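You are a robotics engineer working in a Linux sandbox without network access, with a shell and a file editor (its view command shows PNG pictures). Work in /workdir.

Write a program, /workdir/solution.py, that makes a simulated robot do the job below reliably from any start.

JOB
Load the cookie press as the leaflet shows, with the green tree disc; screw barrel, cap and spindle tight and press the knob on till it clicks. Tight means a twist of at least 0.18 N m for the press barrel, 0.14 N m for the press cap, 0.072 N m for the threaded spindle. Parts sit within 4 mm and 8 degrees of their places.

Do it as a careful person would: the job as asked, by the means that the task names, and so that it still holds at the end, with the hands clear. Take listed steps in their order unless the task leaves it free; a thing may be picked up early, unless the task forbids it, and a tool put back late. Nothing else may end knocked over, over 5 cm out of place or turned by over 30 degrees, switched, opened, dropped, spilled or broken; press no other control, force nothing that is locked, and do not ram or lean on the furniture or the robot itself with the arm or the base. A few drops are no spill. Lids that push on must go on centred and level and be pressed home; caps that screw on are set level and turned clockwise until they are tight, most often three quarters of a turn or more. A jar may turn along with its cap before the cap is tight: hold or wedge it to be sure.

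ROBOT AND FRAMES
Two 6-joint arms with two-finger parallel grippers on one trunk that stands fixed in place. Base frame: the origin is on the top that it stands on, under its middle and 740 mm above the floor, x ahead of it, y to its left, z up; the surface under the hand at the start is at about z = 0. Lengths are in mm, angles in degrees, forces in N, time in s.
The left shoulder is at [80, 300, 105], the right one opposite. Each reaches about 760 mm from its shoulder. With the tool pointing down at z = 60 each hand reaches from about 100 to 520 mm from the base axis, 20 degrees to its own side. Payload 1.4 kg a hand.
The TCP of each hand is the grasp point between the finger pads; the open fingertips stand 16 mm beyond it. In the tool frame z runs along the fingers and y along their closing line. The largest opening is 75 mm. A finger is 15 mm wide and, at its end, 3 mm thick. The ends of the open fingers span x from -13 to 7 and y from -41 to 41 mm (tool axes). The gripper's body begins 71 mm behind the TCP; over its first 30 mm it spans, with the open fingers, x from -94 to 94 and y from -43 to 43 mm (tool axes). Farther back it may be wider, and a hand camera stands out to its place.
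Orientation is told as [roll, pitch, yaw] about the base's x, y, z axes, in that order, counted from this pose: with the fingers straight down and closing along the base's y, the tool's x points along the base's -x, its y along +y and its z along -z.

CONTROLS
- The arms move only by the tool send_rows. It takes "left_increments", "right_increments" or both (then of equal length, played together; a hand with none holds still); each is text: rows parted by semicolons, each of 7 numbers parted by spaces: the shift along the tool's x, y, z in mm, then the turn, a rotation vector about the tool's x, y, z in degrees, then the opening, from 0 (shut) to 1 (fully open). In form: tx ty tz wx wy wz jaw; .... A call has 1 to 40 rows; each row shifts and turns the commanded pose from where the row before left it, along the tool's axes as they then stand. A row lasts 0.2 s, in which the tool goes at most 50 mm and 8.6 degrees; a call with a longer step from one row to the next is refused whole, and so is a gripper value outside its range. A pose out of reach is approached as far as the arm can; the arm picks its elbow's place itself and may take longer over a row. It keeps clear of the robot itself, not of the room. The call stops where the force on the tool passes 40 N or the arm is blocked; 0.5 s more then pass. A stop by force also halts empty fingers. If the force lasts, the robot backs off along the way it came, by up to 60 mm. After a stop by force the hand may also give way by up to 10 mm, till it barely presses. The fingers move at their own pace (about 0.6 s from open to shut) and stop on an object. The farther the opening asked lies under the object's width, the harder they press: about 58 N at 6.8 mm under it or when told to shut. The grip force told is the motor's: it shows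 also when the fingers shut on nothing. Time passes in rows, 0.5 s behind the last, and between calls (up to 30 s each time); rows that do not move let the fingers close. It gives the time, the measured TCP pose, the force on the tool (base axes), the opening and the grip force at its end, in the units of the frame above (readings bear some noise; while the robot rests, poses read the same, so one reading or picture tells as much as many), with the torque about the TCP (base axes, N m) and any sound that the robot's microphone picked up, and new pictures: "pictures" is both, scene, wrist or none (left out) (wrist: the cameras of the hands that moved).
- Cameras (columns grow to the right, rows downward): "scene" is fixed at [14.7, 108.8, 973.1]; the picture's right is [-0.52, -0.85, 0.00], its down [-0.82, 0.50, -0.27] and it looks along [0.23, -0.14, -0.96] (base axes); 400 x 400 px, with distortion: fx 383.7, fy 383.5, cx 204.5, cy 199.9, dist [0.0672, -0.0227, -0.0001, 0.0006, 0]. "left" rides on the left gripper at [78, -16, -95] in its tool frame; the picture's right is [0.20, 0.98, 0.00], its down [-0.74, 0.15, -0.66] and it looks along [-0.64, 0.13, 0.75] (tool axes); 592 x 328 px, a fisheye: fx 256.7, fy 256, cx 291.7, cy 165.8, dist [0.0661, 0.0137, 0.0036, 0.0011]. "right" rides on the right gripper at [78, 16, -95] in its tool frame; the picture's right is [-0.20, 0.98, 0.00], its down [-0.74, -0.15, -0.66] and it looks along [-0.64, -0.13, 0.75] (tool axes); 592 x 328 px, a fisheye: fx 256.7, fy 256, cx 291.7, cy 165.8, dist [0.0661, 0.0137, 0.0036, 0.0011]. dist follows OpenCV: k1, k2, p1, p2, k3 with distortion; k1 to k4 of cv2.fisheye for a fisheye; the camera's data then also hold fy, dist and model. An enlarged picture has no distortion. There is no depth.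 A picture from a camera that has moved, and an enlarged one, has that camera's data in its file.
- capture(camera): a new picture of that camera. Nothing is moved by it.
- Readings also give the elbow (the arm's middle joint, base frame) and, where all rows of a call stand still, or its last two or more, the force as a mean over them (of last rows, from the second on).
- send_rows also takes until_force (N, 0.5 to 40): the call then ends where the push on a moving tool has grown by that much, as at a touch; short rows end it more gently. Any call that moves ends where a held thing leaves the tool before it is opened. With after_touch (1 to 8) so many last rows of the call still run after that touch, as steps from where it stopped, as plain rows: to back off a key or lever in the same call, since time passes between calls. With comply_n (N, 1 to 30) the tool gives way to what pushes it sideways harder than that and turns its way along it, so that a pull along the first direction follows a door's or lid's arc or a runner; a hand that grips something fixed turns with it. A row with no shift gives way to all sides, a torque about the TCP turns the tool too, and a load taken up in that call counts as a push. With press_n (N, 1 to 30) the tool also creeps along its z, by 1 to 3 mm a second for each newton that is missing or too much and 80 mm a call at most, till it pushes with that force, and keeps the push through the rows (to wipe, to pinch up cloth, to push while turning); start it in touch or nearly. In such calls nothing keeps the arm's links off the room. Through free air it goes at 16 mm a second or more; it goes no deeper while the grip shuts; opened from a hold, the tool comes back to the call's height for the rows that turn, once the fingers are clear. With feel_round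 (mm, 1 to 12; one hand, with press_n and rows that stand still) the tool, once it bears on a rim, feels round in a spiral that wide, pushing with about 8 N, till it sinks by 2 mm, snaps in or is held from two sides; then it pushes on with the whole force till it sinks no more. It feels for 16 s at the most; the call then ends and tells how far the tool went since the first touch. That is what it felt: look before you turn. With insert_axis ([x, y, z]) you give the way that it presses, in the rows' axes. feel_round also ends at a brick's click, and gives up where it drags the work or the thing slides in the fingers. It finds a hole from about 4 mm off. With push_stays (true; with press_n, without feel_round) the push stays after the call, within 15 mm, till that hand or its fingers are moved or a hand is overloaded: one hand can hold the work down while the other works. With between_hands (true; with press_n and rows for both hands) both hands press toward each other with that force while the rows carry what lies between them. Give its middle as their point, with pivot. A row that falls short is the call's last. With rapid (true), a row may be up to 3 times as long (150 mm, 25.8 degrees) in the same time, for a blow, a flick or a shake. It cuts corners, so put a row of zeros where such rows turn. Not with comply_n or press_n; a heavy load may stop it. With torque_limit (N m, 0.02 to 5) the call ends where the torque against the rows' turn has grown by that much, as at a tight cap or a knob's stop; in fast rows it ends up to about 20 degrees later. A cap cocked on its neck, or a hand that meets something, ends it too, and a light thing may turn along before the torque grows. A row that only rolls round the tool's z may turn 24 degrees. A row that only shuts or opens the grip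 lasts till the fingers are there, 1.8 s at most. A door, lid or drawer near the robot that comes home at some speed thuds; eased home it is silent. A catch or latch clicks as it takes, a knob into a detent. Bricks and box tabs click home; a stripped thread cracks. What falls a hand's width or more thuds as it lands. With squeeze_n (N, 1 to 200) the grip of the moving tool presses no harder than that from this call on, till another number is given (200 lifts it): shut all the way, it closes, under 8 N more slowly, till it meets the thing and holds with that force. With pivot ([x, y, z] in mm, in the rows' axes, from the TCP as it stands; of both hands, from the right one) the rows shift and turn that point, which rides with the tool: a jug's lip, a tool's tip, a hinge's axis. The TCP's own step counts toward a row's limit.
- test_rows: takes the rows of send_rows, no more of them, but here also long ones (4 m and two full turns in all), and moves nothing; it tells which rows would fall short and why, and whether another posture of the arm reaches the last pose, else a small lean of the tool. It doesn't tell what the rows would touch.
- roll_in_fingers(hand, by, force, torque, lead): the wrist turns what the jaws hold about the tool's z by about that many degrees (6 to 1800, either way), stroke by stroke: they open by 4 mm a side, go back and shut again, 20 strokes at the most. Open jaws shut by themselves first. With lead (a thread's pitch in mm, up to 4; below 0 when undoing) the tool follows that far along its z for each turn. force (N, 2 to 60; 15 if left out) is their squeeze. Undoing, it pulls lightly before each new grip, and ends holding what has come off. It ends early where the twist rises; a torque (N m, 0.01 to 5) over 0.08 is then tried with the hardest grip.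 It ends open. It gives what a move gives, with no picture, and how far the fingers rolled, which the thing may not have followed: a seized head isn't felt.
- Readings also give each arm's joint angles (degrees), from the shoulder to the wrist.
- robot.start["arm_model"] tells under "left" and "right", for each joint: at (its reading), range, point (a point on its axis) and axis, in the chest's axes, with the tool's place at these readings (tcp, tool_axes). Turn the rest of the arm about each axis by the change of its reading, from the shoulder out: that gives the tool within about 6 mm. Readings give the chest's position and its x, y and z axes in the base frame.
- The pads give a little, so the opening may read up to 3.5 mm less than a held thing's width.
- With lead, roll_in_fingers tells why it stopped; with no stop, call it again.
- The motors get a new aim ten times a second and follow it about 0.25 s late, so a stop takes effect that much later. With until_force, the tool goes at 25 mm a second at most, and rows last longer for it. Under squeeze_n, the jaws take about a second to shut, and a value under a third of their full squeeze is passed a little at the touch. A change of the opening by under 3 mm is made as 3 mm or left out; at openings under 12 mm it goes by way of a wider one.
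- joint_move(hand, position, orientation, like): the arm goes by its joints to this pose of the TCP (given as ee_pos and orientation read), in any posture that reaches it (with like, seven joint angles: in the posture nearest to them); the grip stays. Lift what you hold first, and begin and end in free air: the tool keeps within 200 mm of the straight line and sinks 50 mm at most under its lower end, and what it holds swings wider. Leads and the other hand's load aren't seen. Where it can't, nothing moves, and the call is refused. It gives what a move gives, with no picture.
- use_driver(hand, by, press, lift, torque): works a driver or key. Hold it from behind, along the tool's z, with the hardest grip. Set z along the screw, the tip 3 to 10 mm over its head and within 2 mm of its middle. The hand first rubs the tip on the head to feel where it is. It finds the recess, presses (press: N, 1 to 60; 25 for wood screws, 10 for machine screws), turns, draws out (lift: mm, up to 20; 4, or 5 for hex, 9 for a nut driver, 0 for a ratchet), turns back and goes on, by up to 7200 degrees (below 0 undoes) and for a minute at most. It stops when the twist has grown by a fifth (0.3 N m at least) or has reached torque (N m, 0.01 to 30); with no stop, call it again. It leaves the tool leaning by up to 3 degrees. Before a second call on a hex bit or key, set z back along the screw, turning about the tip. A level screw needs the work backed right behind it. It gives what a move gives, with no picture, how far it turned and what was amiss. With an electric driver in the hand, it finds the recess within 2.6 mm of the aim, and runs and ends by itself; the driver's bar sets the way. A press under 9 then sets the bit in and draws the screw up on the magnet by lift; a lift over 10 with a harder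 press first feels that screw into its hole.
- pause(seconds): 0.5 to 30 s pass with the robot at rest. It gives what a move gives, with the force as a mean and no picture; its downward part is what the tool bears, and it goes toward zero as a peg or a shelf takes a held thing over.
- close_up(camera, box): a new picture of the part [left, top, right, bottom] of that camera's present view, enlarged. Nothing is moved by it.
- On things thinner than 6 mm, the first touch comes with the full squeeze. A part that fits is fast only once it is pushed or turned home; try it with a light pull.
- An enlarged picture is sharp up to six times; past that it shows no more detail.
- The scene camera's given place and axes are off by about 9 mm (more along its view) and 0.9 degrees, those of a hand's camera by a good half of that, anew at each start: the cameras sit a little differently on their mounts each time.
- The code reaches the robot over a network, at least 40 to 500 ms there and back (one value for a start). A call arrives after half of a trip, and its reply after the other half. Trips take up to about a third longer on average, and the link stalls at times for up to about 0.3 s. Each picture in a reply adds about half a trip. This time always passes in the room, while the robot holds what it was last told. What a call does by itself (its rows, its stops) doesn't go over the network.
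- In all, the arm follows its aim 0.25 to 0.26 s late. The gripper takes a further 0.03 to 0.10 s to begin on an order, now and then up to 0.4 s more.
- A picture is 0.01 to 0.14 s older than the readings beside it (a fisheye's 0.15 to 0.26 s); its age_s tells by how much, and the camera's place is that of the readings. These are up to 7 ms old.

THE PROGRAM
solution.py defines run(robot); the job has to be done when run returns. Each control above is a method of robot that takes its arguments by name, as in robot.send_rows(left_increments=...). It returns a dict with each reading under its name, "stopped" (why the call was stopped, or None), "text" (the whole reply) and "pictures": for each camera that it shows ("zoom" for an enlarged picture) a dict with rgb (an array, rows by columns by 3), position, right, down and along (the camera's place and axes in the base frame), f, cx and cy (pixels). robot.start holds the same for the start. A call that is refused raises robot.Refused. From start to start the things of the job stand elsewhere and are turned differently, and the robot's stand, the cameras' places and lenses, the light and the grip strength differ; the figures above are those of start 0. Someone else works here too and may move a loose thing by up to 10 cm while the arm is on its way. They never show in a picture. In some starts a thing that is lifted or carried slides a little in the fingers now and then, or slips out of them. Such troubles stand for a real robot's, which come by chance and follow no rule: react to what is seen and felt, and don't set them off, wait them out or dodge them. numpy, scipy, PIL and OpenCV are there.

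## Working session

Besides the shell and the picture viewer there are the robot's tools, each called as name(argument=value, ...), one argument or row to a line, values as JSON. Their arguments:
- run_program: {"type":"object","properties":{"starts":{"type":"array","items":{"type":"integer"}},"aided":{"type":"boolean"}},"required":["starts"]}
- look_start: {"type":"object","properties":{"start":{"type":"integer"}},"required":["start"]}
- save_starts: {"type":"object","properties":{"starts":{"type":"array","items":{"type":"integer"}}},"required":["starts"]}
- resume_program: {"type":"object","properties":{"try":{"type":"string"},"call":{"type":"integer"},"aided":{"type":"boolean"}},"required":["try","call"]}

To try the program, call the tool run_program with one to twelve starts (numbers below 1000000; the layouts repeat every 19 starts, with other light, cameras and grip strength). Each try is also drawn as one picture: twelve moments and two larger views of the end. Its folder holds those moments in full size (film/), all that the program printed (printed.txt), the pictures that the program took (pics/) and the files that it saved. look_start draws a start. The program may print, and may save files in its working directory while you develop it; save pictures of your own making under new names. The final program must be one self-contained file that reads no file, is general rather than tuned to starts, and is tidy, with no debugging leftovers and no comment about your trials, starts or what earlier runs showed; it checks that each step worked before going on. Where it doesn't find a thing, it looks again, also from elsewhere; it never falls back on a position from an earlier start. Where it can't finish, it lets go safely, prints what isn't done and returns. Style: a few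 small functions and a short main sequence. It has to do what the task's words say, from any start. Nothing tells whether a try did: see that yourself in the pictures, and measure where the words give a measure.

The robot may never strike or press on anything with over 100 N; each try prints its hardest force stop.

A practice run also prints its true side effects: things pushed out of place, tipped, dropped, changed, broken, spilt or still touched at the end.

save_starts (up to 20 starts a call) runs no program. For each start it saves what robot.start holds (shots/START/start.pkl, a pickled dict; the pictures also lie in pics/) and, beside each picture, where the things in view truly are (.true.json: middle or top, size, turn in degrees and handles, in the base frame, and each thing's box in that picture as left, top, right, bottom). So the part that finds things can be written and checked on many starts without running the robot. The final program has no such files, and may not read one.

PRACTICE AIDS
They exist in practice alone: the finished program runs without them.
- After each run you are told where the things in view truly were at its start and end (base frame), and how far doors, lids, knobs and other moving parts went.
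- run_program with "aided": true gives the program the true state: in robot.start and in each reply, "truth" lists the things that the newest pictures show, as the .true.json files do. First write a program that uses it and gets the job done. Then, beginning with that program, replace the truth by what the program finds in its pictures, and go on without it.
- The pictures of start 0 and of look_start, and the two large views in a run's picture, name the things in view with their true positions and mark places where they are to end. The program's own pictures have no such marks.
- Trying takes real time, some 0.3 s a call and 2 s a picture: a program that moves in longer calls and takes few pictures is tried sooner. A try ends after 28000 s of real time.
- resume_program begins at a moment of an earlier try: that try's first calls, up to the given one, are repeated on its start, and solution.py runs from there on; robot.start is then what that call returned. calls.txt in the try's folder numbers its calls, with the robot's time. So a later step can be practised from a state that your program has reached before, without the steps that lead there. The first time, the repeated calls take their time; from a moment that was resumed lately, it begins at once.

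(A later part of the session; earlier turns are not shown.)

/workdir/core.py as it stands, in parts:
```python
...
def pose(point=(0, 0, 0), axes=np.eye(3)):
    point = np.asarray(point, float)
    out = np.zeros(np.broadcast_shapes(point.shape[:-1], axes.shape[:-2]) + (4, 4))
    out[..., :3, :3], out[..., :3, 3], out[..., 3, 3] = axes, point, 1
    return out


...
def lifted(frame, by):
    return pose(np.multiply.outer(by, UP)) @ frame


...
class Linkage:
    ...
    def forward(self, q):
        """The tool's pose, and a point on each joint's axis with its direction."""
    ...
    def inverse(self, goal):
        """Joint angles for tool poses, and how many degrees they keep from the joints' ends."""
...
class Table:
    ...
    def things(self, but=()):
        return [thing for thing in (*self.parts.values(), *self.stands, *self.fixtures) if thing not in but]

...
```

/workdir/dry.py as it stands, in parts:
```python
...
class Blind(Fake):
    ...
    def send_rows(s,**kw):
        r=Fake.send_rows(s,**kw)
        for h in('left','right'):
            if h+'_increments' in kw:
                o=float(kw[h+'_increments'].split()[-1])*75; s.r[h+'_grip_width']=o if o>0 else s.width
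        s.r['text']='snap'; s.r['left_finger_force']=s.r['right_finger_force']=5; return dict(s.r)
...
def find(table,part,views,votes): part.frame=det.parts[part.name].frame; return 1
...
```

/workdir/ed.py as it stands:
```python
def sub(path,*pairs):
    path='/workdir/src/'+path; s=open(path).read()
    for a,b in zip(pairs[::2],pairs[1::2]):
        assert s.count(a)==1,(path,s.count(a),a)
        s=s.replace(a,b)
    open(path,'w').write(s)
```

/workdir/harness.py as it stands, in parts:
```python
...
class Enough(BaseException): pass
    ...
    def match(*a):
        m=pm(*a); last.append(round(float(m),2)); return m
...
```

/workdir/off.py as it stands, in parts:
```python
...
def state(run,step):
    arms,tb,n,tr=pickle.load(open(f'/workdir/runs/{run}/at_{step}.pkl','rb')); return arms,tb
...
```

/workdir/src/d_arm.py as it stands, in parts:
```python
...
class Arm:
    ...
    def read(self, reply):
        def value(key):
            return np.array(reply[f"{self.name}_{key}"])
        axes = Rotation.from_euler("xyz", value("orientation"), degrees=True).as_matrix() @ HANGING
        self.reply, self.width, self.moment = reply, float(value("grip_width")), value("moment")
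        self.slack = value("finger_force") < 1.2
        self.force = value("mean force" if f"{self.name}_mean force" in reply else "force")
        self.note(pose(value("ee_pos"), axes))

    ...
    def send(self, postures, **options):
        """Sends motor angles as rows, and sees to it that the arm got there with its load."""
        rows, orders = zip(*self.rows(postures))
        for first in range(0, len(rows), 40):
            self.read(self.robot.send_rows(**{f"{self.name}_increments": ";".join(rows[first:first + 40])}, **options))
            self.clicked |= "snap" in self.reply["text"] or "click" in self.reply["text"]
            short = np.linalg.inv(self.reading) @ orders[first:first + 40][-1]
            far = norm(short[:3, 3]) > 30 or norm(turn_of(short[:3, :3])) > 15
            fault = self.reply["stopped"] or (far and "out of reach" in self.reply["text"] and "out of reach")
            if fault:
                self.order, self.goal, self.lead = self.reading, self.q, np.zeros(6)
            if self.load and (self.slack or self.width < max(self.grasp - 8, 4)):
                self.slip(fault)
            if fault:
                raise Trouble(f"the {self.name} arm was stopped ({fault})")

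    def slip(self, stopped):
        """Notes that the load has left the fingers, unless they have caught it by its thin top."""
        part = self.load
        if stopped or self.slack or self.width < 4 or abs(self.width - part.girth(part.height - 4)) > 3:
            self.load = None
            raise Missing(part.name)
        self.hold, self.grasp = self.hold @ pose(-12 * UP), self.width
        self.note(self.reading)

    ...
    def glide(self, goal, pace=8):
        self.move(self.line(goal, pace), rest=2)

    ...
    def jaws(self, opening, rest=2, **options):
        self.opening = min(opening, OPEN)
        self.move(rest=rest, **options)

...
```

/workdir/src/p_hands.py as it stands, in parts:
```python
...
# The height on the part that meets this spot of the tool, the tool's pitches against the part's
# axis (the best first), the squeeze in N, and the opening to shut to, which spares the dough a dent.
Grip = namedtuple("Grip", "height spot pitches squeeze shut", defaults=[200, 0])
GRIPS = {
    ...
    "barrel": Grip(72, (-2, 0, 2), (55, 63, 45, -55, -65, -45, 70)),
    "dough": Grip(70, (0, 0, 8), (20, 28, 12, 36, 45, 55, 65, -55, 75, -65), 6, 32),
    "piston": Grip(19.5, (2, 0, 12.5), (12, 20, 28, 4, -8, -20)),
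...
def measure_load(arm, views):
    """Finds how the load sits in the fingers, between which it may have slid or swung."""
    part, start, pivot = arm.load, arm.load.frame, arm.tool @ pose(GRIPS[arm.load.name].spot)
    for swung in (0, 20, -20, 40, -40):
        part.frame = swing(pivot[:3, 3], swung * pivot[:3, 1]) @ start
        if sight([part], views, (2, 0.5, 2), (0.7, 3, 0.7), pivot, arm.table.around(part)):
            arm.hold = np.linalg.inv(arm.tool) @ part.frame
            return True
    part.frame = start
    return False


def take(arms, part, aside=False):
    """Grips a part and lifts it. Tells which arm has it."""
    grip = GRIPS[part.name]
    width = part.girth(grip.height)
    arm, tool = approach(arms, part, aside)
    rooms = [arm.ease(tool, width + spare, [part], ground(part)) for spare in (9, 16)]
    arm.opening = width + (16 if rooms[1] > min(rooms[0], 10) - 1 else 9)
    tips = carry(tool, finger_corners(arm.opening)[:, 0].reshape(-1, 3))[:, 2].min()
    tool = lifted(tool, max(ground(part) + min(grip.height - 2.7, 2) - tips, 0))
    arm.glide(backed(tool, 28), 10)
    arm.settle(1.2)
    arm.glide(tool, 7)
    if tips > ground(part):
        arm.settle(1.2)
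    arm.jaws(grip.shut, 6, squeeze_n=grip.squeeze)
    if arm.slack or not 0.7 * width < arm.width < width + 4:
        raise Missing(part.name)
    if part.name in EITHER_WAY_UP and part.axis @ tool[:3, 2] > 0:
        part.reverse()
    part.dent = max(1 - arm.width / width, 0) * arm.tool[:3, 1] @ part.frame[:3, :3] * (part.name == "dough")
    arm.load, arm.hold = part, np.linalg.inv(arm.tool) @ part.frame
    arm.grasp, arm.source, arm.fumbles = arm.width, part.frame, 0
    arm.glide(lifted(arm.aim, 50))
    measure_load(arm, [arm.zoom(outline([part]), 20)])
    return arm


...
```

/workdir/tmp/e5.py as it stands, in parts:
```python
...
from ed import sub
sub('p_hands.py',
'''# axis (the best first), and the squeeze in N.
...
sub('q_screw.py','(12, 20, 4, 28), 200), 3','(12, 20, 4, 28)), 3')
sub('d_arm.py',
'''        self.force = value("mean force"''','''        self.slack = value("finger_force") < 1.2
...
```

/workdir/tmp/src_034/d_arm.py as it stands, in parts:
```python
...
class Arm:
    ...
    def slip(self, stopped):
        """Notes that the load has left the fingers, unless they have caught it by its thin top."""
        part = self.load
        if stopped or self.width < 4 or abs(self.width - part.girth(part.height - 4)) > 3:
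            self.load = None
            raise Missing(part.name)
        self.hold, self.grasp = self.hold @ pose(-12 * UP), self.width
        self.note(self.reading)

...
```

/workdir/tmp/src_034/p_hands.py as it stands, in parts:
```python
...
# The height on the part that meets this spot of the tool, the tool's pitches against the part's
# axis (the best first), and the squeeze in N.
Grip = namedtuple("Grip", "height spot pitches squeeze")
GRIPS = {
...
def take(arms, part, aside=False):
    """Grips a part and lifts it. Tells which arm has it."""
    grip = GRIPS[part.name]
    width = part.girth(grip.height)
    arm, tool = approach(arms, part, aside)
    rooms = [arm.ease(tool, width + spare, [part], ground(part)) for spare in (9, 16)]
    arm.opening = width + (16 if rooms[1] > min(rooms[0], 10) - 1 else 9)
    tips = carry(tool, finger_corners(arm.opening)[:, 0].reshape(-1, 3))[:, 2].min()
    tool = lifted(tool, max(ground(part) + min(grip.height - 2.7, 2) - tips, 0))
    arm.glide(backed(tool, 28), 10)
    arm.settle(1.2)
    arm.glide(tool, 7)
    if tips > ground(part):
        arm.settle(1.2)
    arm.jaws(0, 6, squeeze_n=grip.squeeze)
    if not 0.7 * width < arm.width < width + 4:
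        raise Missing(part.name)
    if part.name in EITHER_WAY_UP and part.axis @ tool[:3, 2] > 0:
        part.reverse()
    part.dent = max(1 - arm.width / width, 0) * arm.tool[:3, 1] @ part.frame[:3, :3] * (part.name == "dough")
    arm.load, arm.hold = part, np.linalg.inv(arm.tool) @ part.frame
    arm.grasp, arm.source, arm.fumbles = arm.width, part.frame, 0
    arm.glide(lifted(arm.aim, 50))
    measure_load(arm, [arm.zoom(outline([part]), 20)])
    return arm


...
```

```bash
cd /workdir; sed -n 1,60p dev.py; cat > solution.py <<'EOF'
import numpy as np
def run(robot):
    def rows(rs, w, **k):
        r = robot.send_rows(left_increments=";".join("%.2f %.2f %.2f 0 0 0 %.4f" % (*v, w / 75) for v in rs), **k)
        return r
    def z(r):
        return [t for t in r["truth"] if "dough" in t["name"]][0].get("middle") if False else [(t.get("centre") or t.get("middle")) for t in r["truth"] if "dough" in t["name"]]
    def s(r): return "%.1f/%.1f%s" % (r["left_grip_width"], r["left_finger_force"], "!" if r["stopped"] else "")
    up = np.array([np.sin(np.radians(27)), 0, -np.cos(np.radians(27))]) * np.array([-1, 1, 1])
    O = [np.zeros(3)]
    rows(O * 3, 50, squeeze_n=1)
    for rep in range(14):
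        a = rows(O * 6, 0, squeeze_n=1)
        b = rows([up * 8] * 4 + O * 2, 0, pictures="scene")
        Yv = np.array([0, 30., 0])
        c = rows([up * 30] * 2 + [Yv, Yv, -Yv, -Yv] + [-up * 30] * 2 + O * 2, 0, pictures="scene")
        print(s(a), s(b), b["left_ee_pos"], z(b), s(c), z(c))
        rows([-up * 8] * 4 + O * 2, 0)
        rows(O * 3, 48 + rep % 7 * 0.5)
EOF
```

```text
"""dev harness: logs every call to log.txt and keeps replies in log.pkl"""
import sys; sys.path.insert(0,'/workdir')
import pickle, time, traceback, numpy as np
import core
from core import *
np.set_printoptions(precision=2,suppress=True,linewidth=220)
F=None
def log(*a):
    global F
    if F is None: F=open('log.txt','w')
    print(*a,file=F,flush=True)
def extra(r): return [l for l in r['text'].split('\n') if not l.startswith(('left_','right_','chest','clock')) and 'allow a turn' not in l and 'times; it has' not in l]
def short(n): return n.replace('press ','').replace('chilled ','').replace('threaded ','').replace('nose ','').replace(' log','').replace('tree ','')
def truth(r): return {short(t['name']):t for t in r.get('truth',[])}
class Spy:
    def __init__(s,robot): s.robot=robot; s.start=robot.start; s.Refused=robot.Refused; s.n=0; s.clock=0; s.truth=truth(robot.start)
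    def __getattr__(s,name):
        def call(**kw):
            r=getattr(s.robot,name)(**kw); s.n+=1; s.clock=r.get('clock',s.clock); new=truth(r)
            for k,t in new.items():
                if k in s.truth and t['centre'][2]<70 and s.truth[k]['centre'][2]<70 and norm(np.subtract(t['centre'],s.truth[k]['centre']))>20: log('** MOVED',k,s.n,s.truth[k]['centre'],t['centre'],t['tilt'])
            s.truth.update(new)
            h=[k[:-11] for k in kw if k.endswith('_increments')] or ([kw['hand']] if 'hand' in kw else [])
            o={k:v for k,v in kw.items() if not k.endswith('_increments') and k!='pictures'}
            if h:
                h=h[0]; n=kw.get(h+'_increments','').count(';')+1
                log(f' #{s.n} {s.clock} {h[0]} n{n}',o or '',r[h+'_ee_pos'],r[h+'_orientation'],'F',r.get(h+'_mean force',r[h+'_force']),r[h+'_moment'],'w',r[h+'_grip_width'],r[h+'_finger_force'],r['stopped'] or '',extra(r) or '')
            return r
        return call
def freeze(v):
    d={k:x for k,x in v.__dict__.items() if k not in ('tones','fingers','hues')}; a=d.pop('arm'); d['name']=a.name; d['offsets']=a.offsets; d['mount']=a.mount; return d
def thaw(d,arm=None):
    v=View.__new__(View); v.__dict__.update(d); v.arm=arm; v.grain=d.get('grain',1.0); return v

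def true_part(T,name,yawsign=1):
    t=T[name]; p=Part(name); c=np.array(t['centre'],float); ax=UP
    p.frame=standing(c-ax*p.height/2,ax); return p
def draw(view,parts,scale=1,col=(0,255,255),fing=False,others=()):
    im=cv2.resize(view.rgb[...,::-1].copy(),None,fx=scale,fy=scale,interpolation=cv2.INTER_CUBIC)
    if fing:
        m=cv2.resize(view.fingers.astype(np.uint8),None,fx=scale,fy=scale); cv2.drawContours(im,cv2.findContours(m,cv2.RETR_LIST,cv2.CHAIN_APPROX_NONE)[0],-1,(255,0,255),1)
    for p in parts:
        P,_=p.edges(view.eye,2.0); px=view.project(P); ok=view.clear(px)
        for b in [*parts,*others]: ok&=~b.hides(P,view.eye)
        for u in (px[ok]+0.5)*scale-0.5: cv2.circle(im,tuple(int(v) for v in u*8),6,col,-1,cv2.LINE_AA,3)
    return im
```

resume_program(
  try="035_start68",
  call=209,
  aided=true,
)

```text
start 68: the program ran to its end; ended at 797 s after 71 calls; force stops 0; side effects: none; picture: runs/041_start68/film.png
truly, at the start (base frame, mm): press nose ring middle [231.0, 2.0, 11.0], turned -69.0 degrees; tree disc middle [235.0, 160.0, 23.0], turned -90.0 degrees; chilled dough log middle [346.0, 193.0, 47.0], turned 10.0 degrees; piston middle [268.0, -185.0, 19.0], turned 37.0 degrees; press barrel middle [398.0, 26.0, 24.0], turned -23.0 degrees; press cap middle [362.0, -121.0, 21.0], turned -22.0 degrees; threaded spindle middle [340.0, -250.0, 62.0], turned -90.0 degrees; press knob middle [240.0, -250.0, 18.0], turned -90.0 degrees; parts board middle [290.0, -200.0, 18.0], turned -90.0 degrees; star disc middle [235.0, 222.0, 23.0], turned -90.0 degrees; disc board middle [290.0, 160.0, 11.0], turned -90.0 degrees; leaflet middle [545.0, -93.0, 133.0], turned -85.0 degrees; cross disc middle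 [235.0, 98.0, 23.0], turned -90.0 degrees
truly, at the end (base frame, mm): press nose ring middle [227.0, -8.0, 11.0], turned -106.0 degrees; chilled dough log middle [349.0, 190.0, 47.0], turned 2.0 degrees; piston middle [268.0, -185.0, 19.0], turned 37.0 degrees; press barrel middle [227.0, -8.0, 65.0], turned 16.0 degrees; press cap middle [362.0, -121.0, 21.0], turned -22.0 degrees; threaded spindle middle [340.0, -250.0, 62.0], turned -90.0 degrees; press knob middle [240.0, -250.0, 18.0], turned -90.0 degrees; star disc middle [235.0, 222.0, 23.0], turned -90.0 degrees; disc board middle [290.0, 160.0, 11.0], turned -90.0 degrees; cross disc middle [235.0, 98.0, 23.0], turned -90.0 degrees; parts board middle [290.0, -200.0, 18.0], turned -90.0 degrees; leaflet middle [545.0, -93.0, 133.0], turned -85.0 degrees
36.3/1.2 36.3/1.4 [343.0, 195.2, 114.5] [[345.0, 193.0, 76.0]] 36.3/1.4 [[340.0, 191.0, 78.0]]
34.5/2.6 34.5/2.5 [343.0, 191.9, 114.1] [[344.0, 190.0, 76.0]] 34.5/1.5 [[339.0, 191.0, 79.0]]
36.7/0.8 37.0/1.5 [343.8, 194.1, 114.2] [[343.0, 191.0, 70.0]] 20.7/0.1! [[349.0, 190.0, 47.0]]
0.0/0.1 0.0/0.1 [346.3, 226.3, 176.7] [[349.0, 190.0, 47.0]] 0.0/0.1 [[349.0, 190.0, 47.0]]
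0.7/0.2 0.7/0.0 [346.2, 222.9, 176.7] [[349.0, 190.0, 47.0]] 0.7/0.0 [[349.0, 190.0, 47.0]]
0.0/42.3 0.0/42.9 [345.8, 224.2, 176.6] [[349.0, 190.0, 47.0]] 0.0/42.6 [[349.0, 190.0, 47.0]]
0.0/13.7 0.0/13.7 [345.6, 223.7, 177.1] [[349.0, 190.0, 47.0]] 0.0/13.6 [[349.0, 190.0, 47.0]]
0.0/9.1 0.0/9.0 [345.5, 224.3, 176.1] [[349.0, 190.0, 47.0]] 0.0/9.1 [[349.0, 190.0, 47.0]]
0.0/1.1 0.0/1.0 [346.0, 223.7, 177.2] [[349.0, 190.0, 47.0]] 0.0/0.5 [[349.0, 190.0, 47.0]]
0.0/7.3 0.0/7.1 [345.8, 225.6, 175.8] [[349.0, 190.0, 47.0]] 0.0/7.2 [[349.0, 190.0, 47.0]]
0.4/0.0 0.4/0.1 [345.0, 224.2, 176.4] [[349.0, 190.0, 47.0]] 0.4/0.0 [[349.0, 190.0, 47.0]]
0.0/35.1 0.0/34.7 [345.9, 223.3, 175.8] [[349.0, 190.0, 47.0]] 0.0/34.9 [[349.0, 190.0, 47.0]]
0.0/18.7 0.0/18.7 [345.7, 224.4, 175.9] [[349.0, 190.0, 47.0]] 0.0/18.6 [[349.0, 190.0, 47.0]]
0.0/17.9 0.0/17.2 [345.7, 224.4, 175.9] [[349.0, 190.0, 47.0]] 0.0/17.8 [[349.0, 190.0, 47.0]]
```

```bash
cd /workdir; python - <<'EOF'
from ed import sub
sub('p_hands.py','''# axis (the best first), the squeeze in N, and the opening to shut to, which spares the dough a dent.
Grip = namedtuple("Grip", "height spot pitches squeeze shut", defaults=[200, 0])''','''# axis (the best first), and the squeeze in N.
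Grip = namedtuple("Grip", "height spot pitches squeeze", defaults=[200])''',
'75, -65), 6, 32),','75, -65), 2),',
'''    arm.jaws(grip.shut, 6, squeeze_n=grip.squeeze)
    if arm.slack or not''','''    arm.jaws(0, 6, squeeze_n=grip.squeeze)
    if not''',
'(0, 20, -20, 40, -40):','(0, 20, -20, 40, -40, 60, -60):',
'arm.glide(lifted(arm.aim, 50))','arm.glide(lifted(arm.aim, 80 if part.name == "dough" else 50))      # held so lightly, it may swing down')
sub('d_arm.py','''        self.slack = value("finger_force") < 1.2
''','',
'''            if self.load and (self.slack or self.width < max(self.grasp - 8, 4)):''','''            if self.load and (self.width < max(self.grasp - 8, 4) or "left the tool" in str(fault)):''',
'if stopped or self.slack or self.width','if stopped or self.width')
EOF
sh lg.sh 035_start71 190 | sed -n '/BARREL/,$p' | grep -v "n26" | head -150
```

```text
>> assemble 64 BARREL cpu 56
<< vantages right score 13.6
<< vantages left score 18.9
 #65 199.5 l n16 [228.9, 273.1, 70.1] [-31.6, -35.5, -24.2] F [2.29, 2.01, 0.82] [0.04, 0.13, 0.03] w 74.6 0.1 
 fit f066_017_barrel find_near [0.24, 0.37] at [260. 142. 33.2] moved [14.3 2.7 5.5] tilt 90.5 by 3.7 | T [265. 186. 32.] t90 y10
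<< rim_edge 21.8 0.21
<< rim_edge 21 0.35
<< tell_ends axis [ 0.18 -0.98 0.01] | T [265. 186. 32.] t90 y10
<< stance left score 5.4 pitch 70 aside False
<< stance left score 15.0 pitch -115 aside True
 #68 211.7 l n34 [269.5, 235.2, 78.4] [11.4, 24.9, 110.5] F [-0.15, 1.02, 1.67] [-0.05, -0.15, -0.03] w 74.6 0.0 
 fit f069_018_barrel find_near [0.37, 0.37] at [241.8 243.5 33.9] moved [ 0.8 -1.8 0.8] tilt 90.4 by 0.8 | T [265. 186. 32.] t90 y10
 #70 214.5 l n5 [268.8, 223.3, 62.1] [12.0, 24.2, 110.9] F [-0.36, 1.67, 2.28] [-0.1, 0.06, -0.02] w 60.8 0.1 
 #71 216.5 l n6 [264.1, 210.2, 35.9] [11.7, 24.1, 110.6] F [-0.6, 1.03, 2.65] [0.07, 0.04, -0.07] w 60.8 0.1 
 #74 230.9 l n7 {'squeeze_n': 200} [266.4, 208.7, 39.1] [11.3, 24.3, 110.1] F [1.62, 1.46, -0.21] [-0.04, -0.05, 0.0] w 46.4 52.2 
 #75 233.6 l n9 [264.9, 210.0, 90.2] [11.2, 24.3, 110.4] F [0.48, -1.0, -4.33] [-0.02, -0.08, -0.03] w 46.4 51.9 
 fit f076_019_barrel measure_load [0.36, 0.36] at [241.8 244.4 83.4] moved [ 0.3 -0.5 0.9] tilt 88.2 by 2.3 | T [264. 186. 83.] t90 y10
<< take left w 46.4 | T [264. 186. 83.] t90 y10
>> lay_aside 76 barrel
 #77 245.6 l n40 [274.0, 47.3, 78.6] [7.8, 14.4, -115.9] F [-3.4, 7.0, -1.4] [-0.05, 0.13, 0.09] w 46.4 51.5 
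 #78 247.2 l n4 [285.5, 35.0, 72.4] [6.4, 19.7, -127.4] F [-2.16, 5.91, -1.37] [-0.04, 0.14, 0.09] w 46.4 52.2 
** MOVED barrel 79 [312.0, 52.0, 65.0] [312.0, 52.0, 32.0] 91
 #79 249.4 l n7 [285.0, 35.6, 39.4] [6.3, 19.8, -127.4] F [-0.49, 0.32, 1.61] [0.01, 0.16, 0.07] w 46.4 52.3 
 #80 250.9 l n3 [285.1, 34.8, 36.9] [6.3, 19.8, -127.4] F [-0.17, 0.49, 1.86] [0.01, 0.1, 0.06] w 46.4 52.3 
 #81 252.3 l n3 [285.5, 34.1, 33.6] [6.3, 19.8, -127.4] F [-0.23, 0.53, 1.9] [-0.02, 0.11, 0.04] w 46.4 52.2 
 #82 253.7 l n3 [285.3, 35.0, 30.8] [6.3, 20.0, -127.5] F [-0.36, 0.87, 2.37] [0.01, 0.13, 0.04] w 46.4 52.2 
 #83 255.1 l n3 [286.8, 36.1, 29.9] [6.4, 20.5, -127.4] F [-0.94, 0.07, 4.43] [-0.07, 0.16, 0.04] w 46.4 51.8 
 #84 256.5 l n3 [287.5, 36.2, 29.5] [6.7, 21.1, -127.4] F [-1.57, 0.97, 8.91] [-0.25, 0.28, 0.03] w 46.4 52.1 
 #85 258.3 l n4 [288.0, 36.3, 26.5] [7.0, 21.0, -127.4] F [-1.47, 0.56, 3.82] [0.11, -0.04, 0.06] w 58.6 0.0 
 #86 260.3 l n6 [278.1, 26.9, 52.9] [6.5, 20.2, -127.2] F [1.11, -0.81, -3.82] [0.01, -0.11, -0.06] w 58.6 0.1 
<< stance left score 7.4 pitch -65 aside False
 #87 265.0 l n12 [333.5, 85.1, 77.1] [9.3, -24.0, -133.5] F [2.87, -1.9, -0.27] [0.1, 0.04, 0.08] w 74.6 0.0 
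 fit f088_020_barrel find_near [0.41, 0.41] at [269.9 19. 25.5] moved [ 5.9 -5. -1.2] tilt 91.6 by 2.9 | T [318. 48. 23.] t90 y134
 #89 268.0 l n5 [337.8, 72.6, 56.6] [8.7, -26.7, -134.2] F [-5.76, 2.68, -1.31] [0.1, 0.03, 0.05] w 60.5 0.1 
 #90 270.2 l n7 [329.9, 61.5, 32.4] [8.7, -26.9, -134.5] F [0.22, 1.0, 2.74] [0.08, -0.01, -0.03] w 60.5 0.0 
 #91 272.6 l n7 {'squeeze_n': 200} [329.7, 61.7, 31.9] [8.6, -27.0, -134.1] F [-0.23, 1.25, 3.28] [0.12, 0.01, -0.03] w 46.4 51.8 
 #92 275.2 l n9 [329.5, 61.6, 81.8] [8.6, -27.0, -134.1] F [0.83, -0.05, -4.23] [0.02, -0.1, 0.01] w 46.4 51.9 
 fit f093_021_barrel measure_load [0.4, 0.4] at [269.1 16.7 74.8] moved [-1.5 -2.8 0. ] tilt 91.6 by 0.3 | T [318. 47. 72.] t90 y134
<< take left w 46.4 | T [318. 47. 72.] t90 y134
>> put_in 93 barrel left
 #94 284.9 l n21 [197.5, 64.9, 124.9] [28.0, 61.2, -169.7] F [-2.3, 1.33, 1.54] [-0.27, 0.25, 0.16] w 46.4 52.3 
<< astray [ 2. 26.2 2.9] | T [-2. 4. 96.] t2 y158
<< vantages right score 11.7
 #97 304.1 r n23 [192.9, -22.2, 131.2] [31.3, -27.6, 43.4] F [-0.7, 0.02, 2.49] [-0.09, 0.04, -0.09] w 74.9 0.1 
<< watcher right dist 249 slant 55 ease 24 side 2
 fit f098_022_ring find_press [0.2, 0.23] at [201.2 62.9 -1. ] moved [ 1.7 -1.6 -0.3] tilt 0.4 by 0.4 | T [214. 57. 11.] t0 y-101
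 fit f099_023_ring register [0.33, 0.32] at [200.9 59.1 2.1] moved [-0.4 -4. 3.1] tilt 1.0 by 1.0 | T [214. 57. 11.] t0 y-101
 fit f099_024_barrel measure_load [0.3, 0.32] at [199.8 64.4 46.9] moved [-0.1 0.1 0.1] tilt 2.5 by 0.2 | T [-2. 3. 96.] t2 y158
 fit f099_025_barrel register [0.44, 0.42] at [199.1 60.1 45.5] moved [-0.7 -4.4 -1.5] tilt 2.4 by 0.2 | T [-2. 3. 96.] t2 y158
 fit f099_026_ring find_press [0.3, 0.31] at [200.9 63.6 3.1] moved [-0.4 0.7 3.9] tilt 0.5 by 0.5 | T [214. 57. 11.] t0 y-101
<< look (True, True) est [-1.2 0.7 43.8] drift [ 0.9 8.8 -1.7] | T [-2. 3. 96.] t2 y158
<< astray [ 1.4 16.8 2.5] | T [-2. 3. 96.] t2 y158
 #100 310.4 l n6 [199.6, 66.5, 111.8] [28.4, 62.0, -168.7] F [-9.63, 1.46, 1.19] [-0.88, 0.33, 0.48] w 46.4 52.1 
 fit f104_027_ring register [0.37, 0.37] at [201.7 66.1 1.7] moved [ 0.8 2.4 -1.5] tilt 0.3 by 0.3 | T [214. 57. 11.] t0 y-101
 fit f104_028_barrel measure_load [0.37, 0.37] at [201.5 67. 28.4] moved [0.2 0.1 0.3] tilt 2.0 by 0.3 | T [ 0. 6. 78.] t3 y158
 fit f104_029_barrel register [0.4, 0.41] at [201.9 66.5 28.8] moved [ 0.1 -0.5 0.4] tilt 2.0 by 0.3 | T [ 0. 6. 78.] t3 y158
 fit f104_030_ring find_press [0.31, 0.31] at [200.5 63.7 3. ] moved [-0.5 0.1 3.3] tilt 0.3 by 0.3 | T [214. 57. 11.] t0 y-101
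<< look (True, True) est [ 0.9 3.3 25.4] drift [-0.2 6.6 -0.7] | T [ 0. 6. 78.] t3 y158
<< astray [ 3.4 -1.6 2. ] | T [ 0. 6. 78.] t3 y158
 #105 322.4 l n3 [196.7, 66.2, 108.4] [24.2, 63.1, -172.9] F [-6.39, 3.24, -3.41] [-1.28, 0.48, 0.56] w 46.4 51.6 
 fit f109_031_ring register [0.39, 0.39] at [200.6 64.5 2.6] moved [ 0. 0.8 -0.3] tilt 0.3 by 0.3 | T [214. 57. 11.] t0 y-101
 fit f109_032_barrel measure_load [0.35, 0.35] at [199.8 66.9 32.1] moved [-0.5 0.1 -0.3] tilt 0.6 by 0.6 | T [-2. 4. 82.] t2 y158
 fit f109_033_barrel register [0.4, 0.42] at [199.7 66.5 32.3] moved [-0.3 -0.4 0.3] tilt 0.7 by 0.2 | T [-2. 4. 82.] t2 y158
 fit f109_034_ring find_press [0.32, 0.32] at [200.9 63.9 2.9] moved [0.4 0.1 2.8] tilt 0.4 by 0.4 | T [214. 57. 11.] t0 y-101
<< look (True, True) est [-1.3 3. 29.2] drift [-0.2 6.3 -0.6] | T [-2. 4. 82.] t2 y158
<< astray [3.3 2.2 0.6] | T [-2. 4. 82.] t2 y158
 #110 334.6 l n3 [195.6, 65.4, 112.4] [25.0, 63.7, -172.2] F [-11.09, 2.15, 0.88] [-1.22, 0.62, 0.58] w 46.4 52.3 
 fit f114_035_ring register [0.36, 0.36] at [200.6 64.2 2.8] moved [-0.4 0.4 -0.1] tilt 0.4 by 0.4 | T [214. 57. 11.] t0 y-101
 fit f114_036_barrel measure_load [0.37, 0.37] at [202.2 70.5 30.5] moved [ 0.5 -0.2 0.2] tilt 1.8 by 0.7 | T [-1. 8. 80.] t3 y158
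 fit f114_037_barrel register [0.39, 0.39] at [202.3 69.6 31.3] moved [-0.2 -0.9 0.7] tilt 2.1 by 0.4 | T [-1. 8. 80.] t3 y158
 fit f114_038_ring find_press [0.31, 0.31] at [200.6 63.7 2.9] moved [-0.4 -0.1 2.4] tilt 0.4 by 0.4 | T [214. 57. 11.] t0 y-101
<< look (True, True) est [ 1.5 6.8 27.6] drift [ 0. 6.7 -1.4] | T [-1. 8. 80.] t3 y158
<< astray [6.9 0.6 1.8] | T [-1. 8. 80.] t3 y158
 #115 341.4 l n3 [194.6, 66.0, 114.2] [21.8, 64.7, -175.2] F [-8.8, 0.9, -5.57] [-1.27, 0.41, 0.58] w 46.4 51.9 
 fit f119_039_ring register [0.36, 0.36] at [200.9 64.8 2. ] moved [ 0.3 1.1 -0.9] tilt 0.4 by 0.4 | T [214. 57. 11.] t0 y-101
 fit f119_040_barrel measure_load [0.36, 0.36] at [201.8 75.5 28.9] moved [-0.6 0.2 -0.2] tilt 2.0 by 0.8 | T [-1. 11. 79.] t3 y158
 fit f119_041_barrel register [0.39, 0.39] at [202.1 75.6 28.6] moved [-0.1 0.2 -0.3] tilt 2.1 by 0.5 | T [-1. 11. 79.] t3 y158
 fit f119_042_ring find_press [0.3, 0.31] at [200.7 63.9 2.9] moved [0.1 0.2 2. ] tilt 0.3 by 0.3 | T [214. 57. 11.] t0 y-101
<< look (True, True) est [ 1. 11.7 26. ] drift [-0.6 5.6 -0.3] | T [-1. 11. 79.] t3 y158
<< astray [11.7 -1. 2. ] | T [-1. 11. 79.] t3 y158
 #120 349.4 l n3 [195.7, 71.1, 108.5] [22.7, 64.6, -174.0] F [-13.52, -0.5, -3.54] [-1.37, 0.58, 0.65] w 46.4 51.8 
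 fit f124_043_ring register [0.37, 0.37] at [200.3 63.8 2.9] moved [-0.5 -0.1 0.1] tilt 0.3 by 0.3 | T [214. 57. 11.] t0 y-101
 fit f124_044_barrel measure_load [0.34, 0.34] at [199.8 68.4 30.8] moved [ 0.1 -0.1 0.1] tilt 1.6 by 0.2 | T [-4. 5. 81.] t3 y158
 fit f124_045_barrel register [0.4, 0.39] at [199.9 68.2 31. ] moved [-0.1 -0.2 0.1] tilt 1.8 by 0.2 | T [-4. 5. 81.] t3 y158
 fit f124_046_ring find_press [0.32, 0.32] at [201. 63.9 2.8] moved [0.2 0. 1.6] tilt 0.3 by 0.3 | T [214. 57. 11.] t0 y-101
<< look (True, True) est [-1.3 4.5 28.1] drift [-0.3 5.9 -0.3] | T [-4. 5. 81.] t3 y158
<< astray [4.7 1.1 1.6] | T [-4. 5. 81.] t3 y158
 #125 360.9 l n3 [193.8, 64.5, 112.6] [21.1, 65.0, -175.9] F [-7.84, 5.53, -2.48] [-1.41, 0.43, 0.61] w 46.4 52.6 
 fit f129_047_ring register [0.36, 0.35] at [200.7 64.2 2.8] moved [-0.3 0.3 -0. ] tilt 0.4 by 0.4 | T [214. 57. 11.] t0 y-101
 fit f129_048_barrel measure_load [0.36, 0.36] at [200. 69.5 31.2] moved [0.1 0. 0.1] tilt 1.9 by 0.1 | T [-4. 6. 81.] t3 y157
 fit f129_049_barrel register [0.39, 0.41] at [200. 69.4 31.4] moved [-0.1 -0.2 0.2] tilt 2.1 by 0.2 | T [-4. 6. 81.] t3 y157
 fit f129_050_ring find_press [0.31, 0.31] at [201. 63.7 2.8] moved [-0.1 -0.2 1.2] tilt 0.2 by 0.2 | T [214. 57. 11.] t0 y-101
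<< look (True, True) est [-1.1 5.9 28.5] drift [-0.2 5.8 -0.6] | T [-4. 6. 81.] t3 y157
<< astray [6. 1.5 1.9] | T [-4. 6. 81.] t3 y157
<< astray [ 6. 28.5 1.9] | T [-4. 6. 81.] t3 y157
 #130 369.3 l n9 [196.1, 68.8, 106.3] [26.5, 66.4, -169.9] F [-12.88, 2.82, 5.51] [-1.36, 0.79, 0.56] w 46.4 52.5 
 fit f132_051_ring register [0.37, 0.36] at [202.1 63. 3. ] moved [ 1.1 -0.8 0.2] tilt 0.3 by 0.3 | T [215. 56. 11.] t0 y-101
 fit f132_052_barrel measure_load [0.37, 0.37] at [201.3 73. 25.6] moved [-1.2 1.1 0.6] tilt 1.6 by 2.3 | T [-2. 11. 76.] t3 y158
 fit f132_053_barrel register [0.37, 0.39] at [201.8 72.3 26.4] moved [-1. -0.3 0.7] tilt 3.1 by 1.7 | T [-2. 11. 76.] t3 y158
 fit f132_054_ring find_press [0.27, 0.27] at [200.5 65.2 1.1] moved [-0.4 1.5 -0.6] tilt 0.6 by 0.6 | T [215. 56. 11.] t0 y-101
<< look (True, True) est [ 0.5 7.8 24.5] drift [-1.8 7.2 -1.6] | T [-2. 11. 76.] t3 y158
<< astray [7.8 7.1 1.6] | T [-2. 11. 76.] t3 y158
 #133 374.4 l n6 [194.5, 66.4, 114.7] [21.0, 65.4, -175.8] F [-10.17, 1.0, -6.19] [-1.41, 0.38, 0.63] w 46.4 51.9 
 fit f135_055_ring register [0.36, 0.35] at [200.3 65.1 1.3] moved [-0.2 -0.2 0.2] tilt 1.3 by 1.3 | T [215. 56. 11.] t0 y-101
 fit f135_056_barrel measure_load [0.36, 0.36] at [197.5 73. 33. ] moved [-0. -0.3 -0.8] tilt 2.3 by 0.5 | T [-4. 9. 83.] t2 y158
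 fit f135_057_barrel register [0.39, 0.4] at [198. 73.5 32.4] moved [-0.9 0.5 -0.6] tilt 2.6 by 1.5 | T [-4. 9. 83.] t2 y158
 fit f135_058_ring find_press [0.28, 0.28] at [199.7 65.2 1.4] moved [-0.9 -0. -0.3] tilt 0.9 by 0.9 | T [215. 56. 11.] t0 y-101
<< look (True, True) est [-2.5 7.9 31.6] drift [-2.6 7. -1.2] | T [-4. 9. 83.] t2 y158
<< astray [8.2 9.6 2.3] | T [-4. 9. 83.] t2 y158
 fit f137_059_ring register [0.34, 0.35] at [199.3 64.6 1.9] moved [-0.5 -0.5 0.6] tilt 1.3 by 1.3 | T [215. 56. 11.] t0 y-101
 fit f137_060_barrel measure_load [0.35, 0.35] at [197. 73.3 32.5] moved [-0.2 0.3 -0.7] tilt 2.7 by 0.5 | T [-4. 9. 83.] t2 y158
 fit f137_061_barrel register [0.37, 0.42] at [197.2 72.8 33.1] moved [-1.4 -0.4 0.6] tilt 2.7 by 1.8 | T [-4. 9. 83.] t2 y158
 fit f137_062_ring find_press [0.27, 0.28] at [199.2 66.1 0.4] moved [-0.6 1. -1.2] tilt 1.1 by 1.1 | T [215. 56. 11.] t0 y-101
<< look (True, True) est [-2.7 7.3 32.2] drift [-2.8 8.2 -2.5] | T [-4. 9. 83.] t2 y158
<< astray [7.8 5.2 2.7] | T [-4. 9. 83.] t2 y158
 #138 383.4 l n3 [190.9, 70.1, 107.9] [25.5, 66.0, -172.0] F [-12.09, 2.59, 0.27] [-1.37, 0.63, 0.59] w 46.4 52.0 
 fit f142_063_ring register [0.36, 0.36] at [199.3 66.3 -0. ] moved [-0.1 0.3 -0.4] tilt 1.6 by 1.6 | T [215. 56. 11.] t0 y-101
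 fit f142_064_barrel measure_load [0.33, 0.33] at [194. 75. 25.5] moved [-0.7 -0. -0.2] tilt 0.7 by 0.8 | T [-7. 12. 77.] t3 y157
 fit f142_065_barrel register [0.36, 0.41] at [194.4 74.2 26.3] moved [-1.7 -0.6 0.8] tilt 1.8 by 2.2 | T [-7. 12. 77.] t3 y157
 fit f142_066_ring find_press [0.29, 0.28] at [199.6 68.3 -2.2] moved [ 0.1 2.3 -3.5] tilt 0.9 by 0.9 | T [215. 56. 11.] t0 y-101
<< look (True, True) est [-5.9 6.6 27.6] drift [-3.7 8.7 -2.9] | T [-7. 12. 77.] t3 y157
<< astray [8.9 0.6 0.7] | T [-7. 12. 77.] t3 y157
 #143 390.5 l n3 [191.0, 75.0, 106.7] [27.6, 67.2, -169.5] F [-13.5, 2.63, -0.17] [-1.56, 0.68, 0.54] w 46.4 52.2 
 fit f147_067_ring register [0.35, 0.35] at [198.3 66.8 -0.4] moved [-1.2 -1.6 1.7] tilt 2.2 by 2.2 | T [215. 56. 11.] t0 y-101
 fit f147_068_barrel measure_load [0.29, 0.29] at [197.7 78.4 26.7] moved [ 0.9 -0.1 1.3] tilt 2.4 by 1.5 | T [-6. 16. 77.] t4 y157
 fit f147_069_barrel register [0.39, 0.39] at [195.4 78.1 25.4] moved [-2.8 -0.1 -1.3] tilt 2.9 by 0.6 | T [-6. 16. 77.] t4 y157
 fit f147_070_ring find_press [0.27, 0.29] at [200.8 66. 1.5] moved [ 1.1 -2.4 0.6] tilt 1.5 by 1.5 | T [215. 56. 11.] t0 y-101
<< look (True, True) est [-3.6 12.4 25.1] drift [-0.7 10.7 -3.7] | T [-6. 16. 77.] t4 y157
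<< astray [12.9 -1.9 2.4] | T [-6. 16. 77.] t4 y157
 #148 397.0 l n3 [191.6, 70.3, 112.8] [25.5, 67.5, -171.3] F [-11.08, 2.9, -5.33] [-1.5, 0.38, 0.58] w 46.4 51.7 
 fit f152_071_ring register [0.35, 0.36] at [201.6 68.3 -0.3] moved [ 0.5 2.3 -1.8] tilt 1.0 by 1.0 | T [215. 56. 11.] t0 y-101
 fit f152_072_barrel measure_load [0.35, 0.34] at [199.4 76.3 29.2] moved [-0.4 0.5 -0.8] tilt 1.7 by 0.9 | T [-4. 12. 80.] t4 y158
 fit f152_073_barrel register [0.36, 0.41] at [199.9 75.4 30. ] moved [-1.4 -0.6 0.7] tilt 3.5 by 2.1 | T [-4. 12. 80.] t4 y158
 fit f152_074_ring find_press [0.28, 0.29] at [199.9 67.6 0.5] moved [-1. 1.5 -0.6] tilt 2.3 by 2.3 | T [215. 56. 11.] t0 y-101
<< look (True, True) est [-1.3 9.1 28.7] drift [-1.9 9.5 -2.7] | T [-4. 12. 80.] t4 y158
<< astray [9.2 1.7 1.7] | T [-4. 12. 80.] t4 y158
 #153 403.6 l n3 [192.7, 72.5, 108.9] [26.4, 67.0, -170.3] F [-13.13, 1.31, -0.8] [-1.46, 0.56, 0.59] w 46.4 51.6 
 fit f157_075_ring register [0.35, 0.35] at [200.3 67.7 -0.2] moved [-0.1 0.4 -0.6] tilt 1.7 by 1.7 | T [215. 56. 11.] t0 y-101
 fit f157_076_barrel measure_load [0.36, 0.35] at [197.9 76.5 28.4] moved [-0.1 -0.3 1. ] tilt 1.7 by 0.5 | T [-5. 13. 78.] t4 y158
 fit f157_077_barrel register [0.39, 0.39] at [198.2 78.1 27.2] moved [-0.2 1.8 -1.2] tilt 2.2 by 0.6 | T [-5. 13. 78.] t4 y158
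 fit f157_078_ring find_press [0.28, 0.27] at [200. 65.8 1.5] moved [-0.5 -1.5 0.5] tilt 0.7 by 0.7 | T [215. 56. 11.] t0 y-101
<< look (True, True) est [-2.4 10.7 26.9] drift [-2.7 7.5 -1. ] | T [-5. 13. 78.] t4 y158
<< astray [11. -0.1 1.7] | T [-5. 13. 78.] t4 y158
 #158 410.4 l n3 [192.4, 70.2, 109.0] [23.9, 67.2, -172.8] F [-9.59, 3.86, -2.41] [-1.41, 0.48, 0.57] w 46.4 51.5 
 fit f162_079_ring register [0.35, 0.35] at [199.7 65.2 2.2] moved [-0.4 -0.6 0.7] tilt 1.0 by 1.0 | T [215. 56. 11.] t0 y-101
 fit f162_080_barrel measure_load [0.32, 0.32] at [198.6 77.4 27.2] moved [-0.1 0.4 -1.6] tilt 1.6 by 1.0 | T [-5. 13. 78.] t4 y158
 fit f162_081_barrel register [0.32, 0.41] at [198.4 75.9 28.3] moved [-2.3 -1. 1. ] tilt 3.2 by 2.4 | T [-5. 13. 78.] t4 y158
 fit f162_082_ring find_press [0.28, 0.28] at [200.1 68.2 -0.5] moved [ 0.1 2.4 -1.6] tilt 1.5 by 1.5 | T [215. 56. 11.] t0 y-101
<< look (True, True) est [-2.1 9.4 27.7] drift [-2.3 9.8 -2.8] | T [-5. 13. 78.] t4 y158
<< astray [9.6 0.7 1.6] | T [-5. 13. 78.] t4 y158
```

```bash
cd /workdir; ls runs/035_start71/film; grep -n "#9[4-9] \|#10[0-3] " runs/035_start71/log.txt | cut -c1-330; python - <<'EOF'
from harness import *
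import pickle
arms,tb=state('035_start71','barrel')
a=arms[0]
R=Rotation.from_euler('xyz',[28.4,62,-168.7],degrees=True).as_matrix()@HANGING
T=pose([199.6,66.5,111.8],R); q,room=a.links.inverse(T); print(q,room,a.links.limits.T); print(a.links.forward(q)[1]); print(T)
print((T@a.mount)[:3,3])
for t in tb.things(): print(t.name,np.round(t.middle))
EOF
```

```text
00_0s.png
01_28s.png
02_76s.png
03_137s.png
04_178s.png
05_260s.png
06_328s.png
07_460s.png
08_582s.png
09_722s.png
10_994s.png
11_1051s.png
128: #94 284.9 l n21  [197.5, 64.9, 124.9] [28.0, 61.2, -169.7] F [-2.3, 1.33, 1.54] [-0.27, 0.25, 0.16] w 46.4 52.3  
129: #95 290.9 l n26  [197.5, 64.5, 129.6] [29.9, 61.7, -167.9] F [-5.7, -1.1, -4.7] [-0.71, 0.24, 0.34] w 46.4 52.2  
130: #96 296.9 l n26  [197.0, 64.5, 128.8] [28.0, 62.0, -169.8] F [-4.2, 4.9, -2.1] [-0.86, 0.32, 0.41] w 46.4 51.9  
133: #97 304.1 r n23  [192.9, -22.2, 131.2] [31.3, -27.6, 43.4] F [-0.7, 0.02, 2.49] [-0.09, 0.04, -0.09] w 74.9 0.1  
142: #100 310.4 l n6  [199.6, 66.5, 111.8] [28.4, 62.0, -168.7] F [-9.63, 1.46, 1.19] [-0.88, 0.33, 0.48] w 46.4 52.1  
143: #101 316.4 l n26  [198.7, 65.5, 112.2] [30.6, 61.7, -166.9] F [-10.3, 0.3, -3.3] [-1.19, 0.45, 0.58] w 46.4 52.4  
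144: #102 317.9 l n26  [197.3, 66.3, 110.0] [27.6, 62.6, -169.6] F [-10.9, -1.8, -2.5] [-1.38, 0.61, 0.56] w 46.4 51.8  ['left hand out of reach, approached as far as the arm can: row 3 (row 3: joint 6 at its end (1 is at the shoulder); short by 10.0 mm and 2.0 degrees)']
[  96.92  -14.78  155.85   12.1   152.44 -105.52] 12.478441458996514 [[-148.  -88.    2.  -88.    2. -118.]
 [ 173.  118.  175.   88.  178.  118.]]
[[ 59.7  299.9   64.3 ]
 [ 57.27 280.05 105.2 ]
 [ 65.41 346.97 360.52]
 [ 41.2  147.86 207.61]
 [ 32.98  79.7  159.45]
 [ 67.35 103.64 127.06]]
[[  0.46  -0.24   0.85 199.6 ]
 [  0.09  -0.94  -0.31  66.5 ]
 [  0.88   0.22  -0.41 111.8 ]
 [  0.     0.     0.     1.  ]]
[162.88 117.4  217.43]
disc [200.  64.  14.]
cross disc [172. 152.  21.]
star disc [171. 278.  21.]
knob [ 325. -250.   14.]
cap [292. -71.  18.]
ring [200.  64.  14.]
dough [307. 177.  44.]
barrel [236. 191.  27.]
piston [ 159. -161.   19.]
spindle [ 283. -199.   61.]
post [171. 215.  11.]
holder [ 283. -199.   18.]
pole [  0.   0. 250.]
pole's foot [ 0.  0. 12.]
left base [ 65. 300.  75.]
right base [  65. -300.   75.]
```

View /workdir/runs/035_start71/film.png

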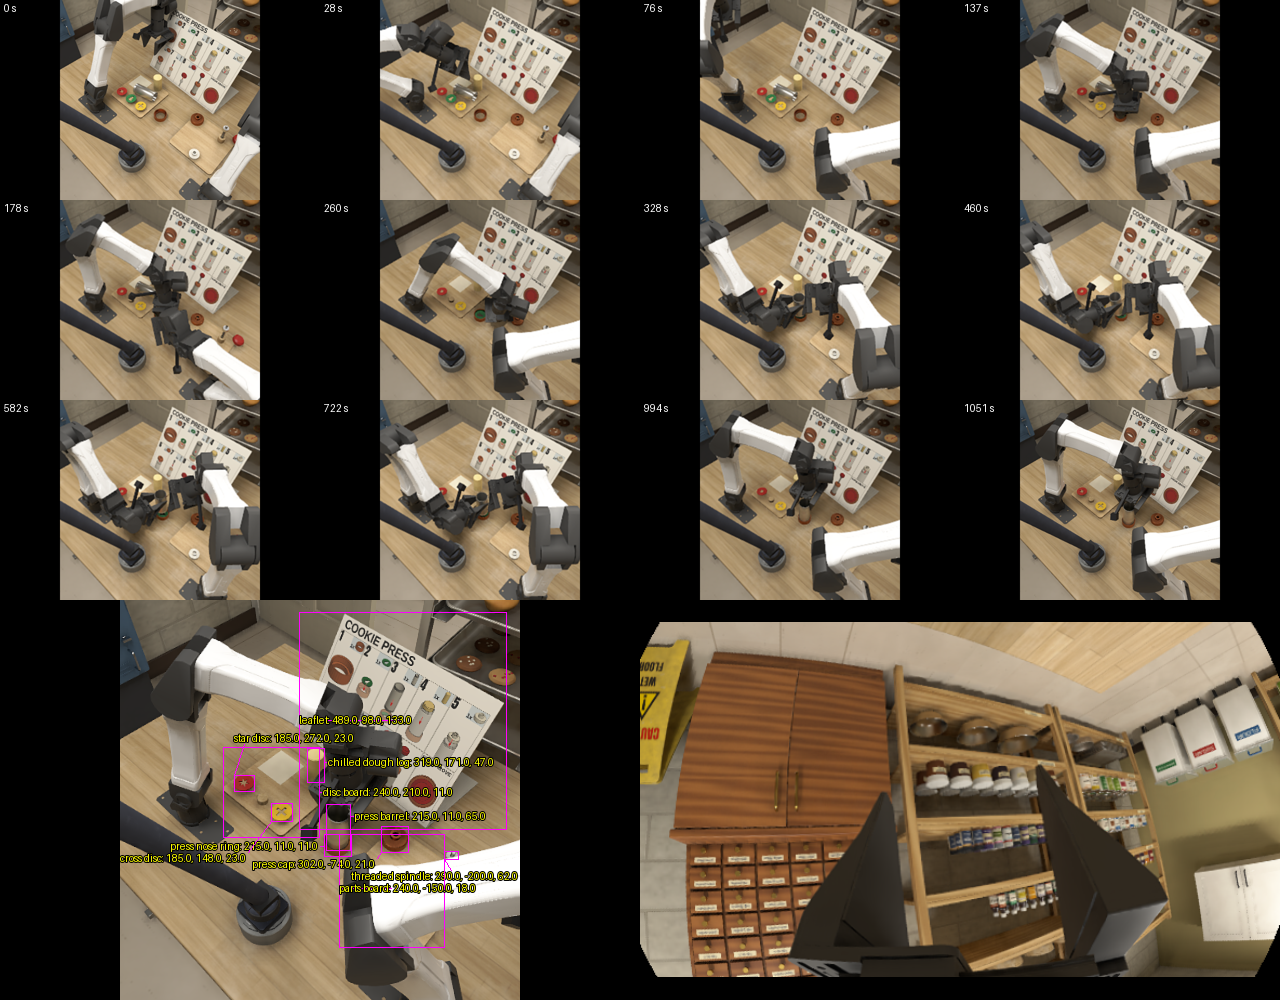

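```bash
cd /workdir; python - <<'EOF'
from harness import *
import pickle,re
arms,tb=state('035_start71','barrel')
a=arms[0]
for l in open('runs/035_start71/log.txt'):
    m=re.match(r' #(\d+) \S+ l n\d+ +(\{.*\})? ?(\[.*?\]) (\[.*?\]) F (\[.*?\]) (\[.*?\])',l)
    if m and 93<int(m[1])<116:
        p,o,F,M=[np.array(eval(m[k])) for k in (3,4,5,6)]
        T=pose(p,Rotation.from_euler('xyz',o,degrees=True).as_matrix()@HANGING); q=a.links.inverse(T)[0]; _,P,A=a.links.forward(q)
        tau=np.cross(A,p-P)@F/1000+A@M
        print(m[1],np.round(q,1),np.round(tau,2),l[l.find("['"):][:170].strip())
print(a.offsets)
EOF
grep -h -o "out of reach[^']*" runs/03[345]_*/log.txt | sed 's/row [0-9]*//g; s/[0-9.]* mm and [0-9.]* degrees//; s/rows[ 0-9,to-]*//' | sort | uniq -c | sort -rn | head
```

```text
94 [  97.3  -17.8  153.5   17.6  151.6 -105.3] [ 0.2  -0.62 -0.49 -0.29  0.08  0.39] 
95 [  97.4  -18.3  153.4   17.3  152.4 -105.6] [ 1.15  0.23  0.16 -0.61 -1.03  0.76] 
96 [  97.5  -18.1  153.2   18.   152.3 -105.8] [-0.09 -0.59  0.67 -0.35 -0.18  1.18] 
100 [  96.9  -14.8  155.8   12.1  152.4 -105.5] [ 1.56 -1.15 -1.15 -0.96 -0.17  1.  ] 
101 [  97.1  -14.9  156.2   10.9  152.5 -105.4] [ 1.79 -0.59 -0.61 -1.12 -0.96  1.34] 
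102 [  97.7  -13.9  155.9   12.3  153.1 -104.9] [ 2.23 -0.95 -1.62 -1.61 -1.14  1.43] ['left hand out of reach, approached as far as the arm can: row 3 (row 3: joint 6 at its end (1 is at the shoulder); short by 10.0 mm and 2.0 degrees)']
105 [  97.8  -13.3  155.6   13.4  153.1 -105.2] [ 0.49 -0.68  0.13 -0.91 -0.66  1.57] 
106 [  98.1  -14.   154.8   14.6  153.5 -105.2] [ 1.24 -1.42 -0.88 -1.1  -0.18  1.49] 
107 [  98.1  -14.   154.8   14.6  153.5 -105.2] [ 1.62 -1.47 -1.28 -1.24 -0.28  1.43] ['left hand out of reach, approached as far as the arm can: row 1 (row 1: joint 6 at its end (1 is at the shoulder); short by 6.0 mm and 1.0 degrees)']
110 [  98.2  -13.5  155.2   14.   153.8 -105. ] [ 1.73 -1.47 -1.38 -1.29 -0.39  1.44] 
111 [  98.2  -13.5  155.2   13.9  153.8 -105. ] [ 1.47 -1.48 -1.14 -1.22 -0.29  1.48] ['left hand out of reach, approached as far as the arm can: row 1 (row 1: joint 6 at its end (1 is at the shoulder); short by 5.0 mm and 1.0 degrees)']
112 [  98.4  -13.1  155.3   14.7  154.7 -104.3] [ 1.66 -1.55 -1.5  -1.42 -0.37  1.55] ['left hand out of reach, approached as far as the arm can: row 3 (row 3: joint 6 at its end (1 is at the shoulder); short by 9.0 mm and 2.0 degrees)']
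115 [  98.6  -13.3  154.6   16.   154.5 -105. ] [ 1.36 -0.25 -0.02 -1.07 -1.16  1.43] 
[-0.41  0.92  0.16  3.22  0.71 -6.12]
     45 out of reach, approached as far as the arm can:  (: joint 6 at its end (1 is at the shoulder); short by )
      3 out of reach, approached as far as the arm can:  (: the arm would meet the robot
      2 out of reach)
```

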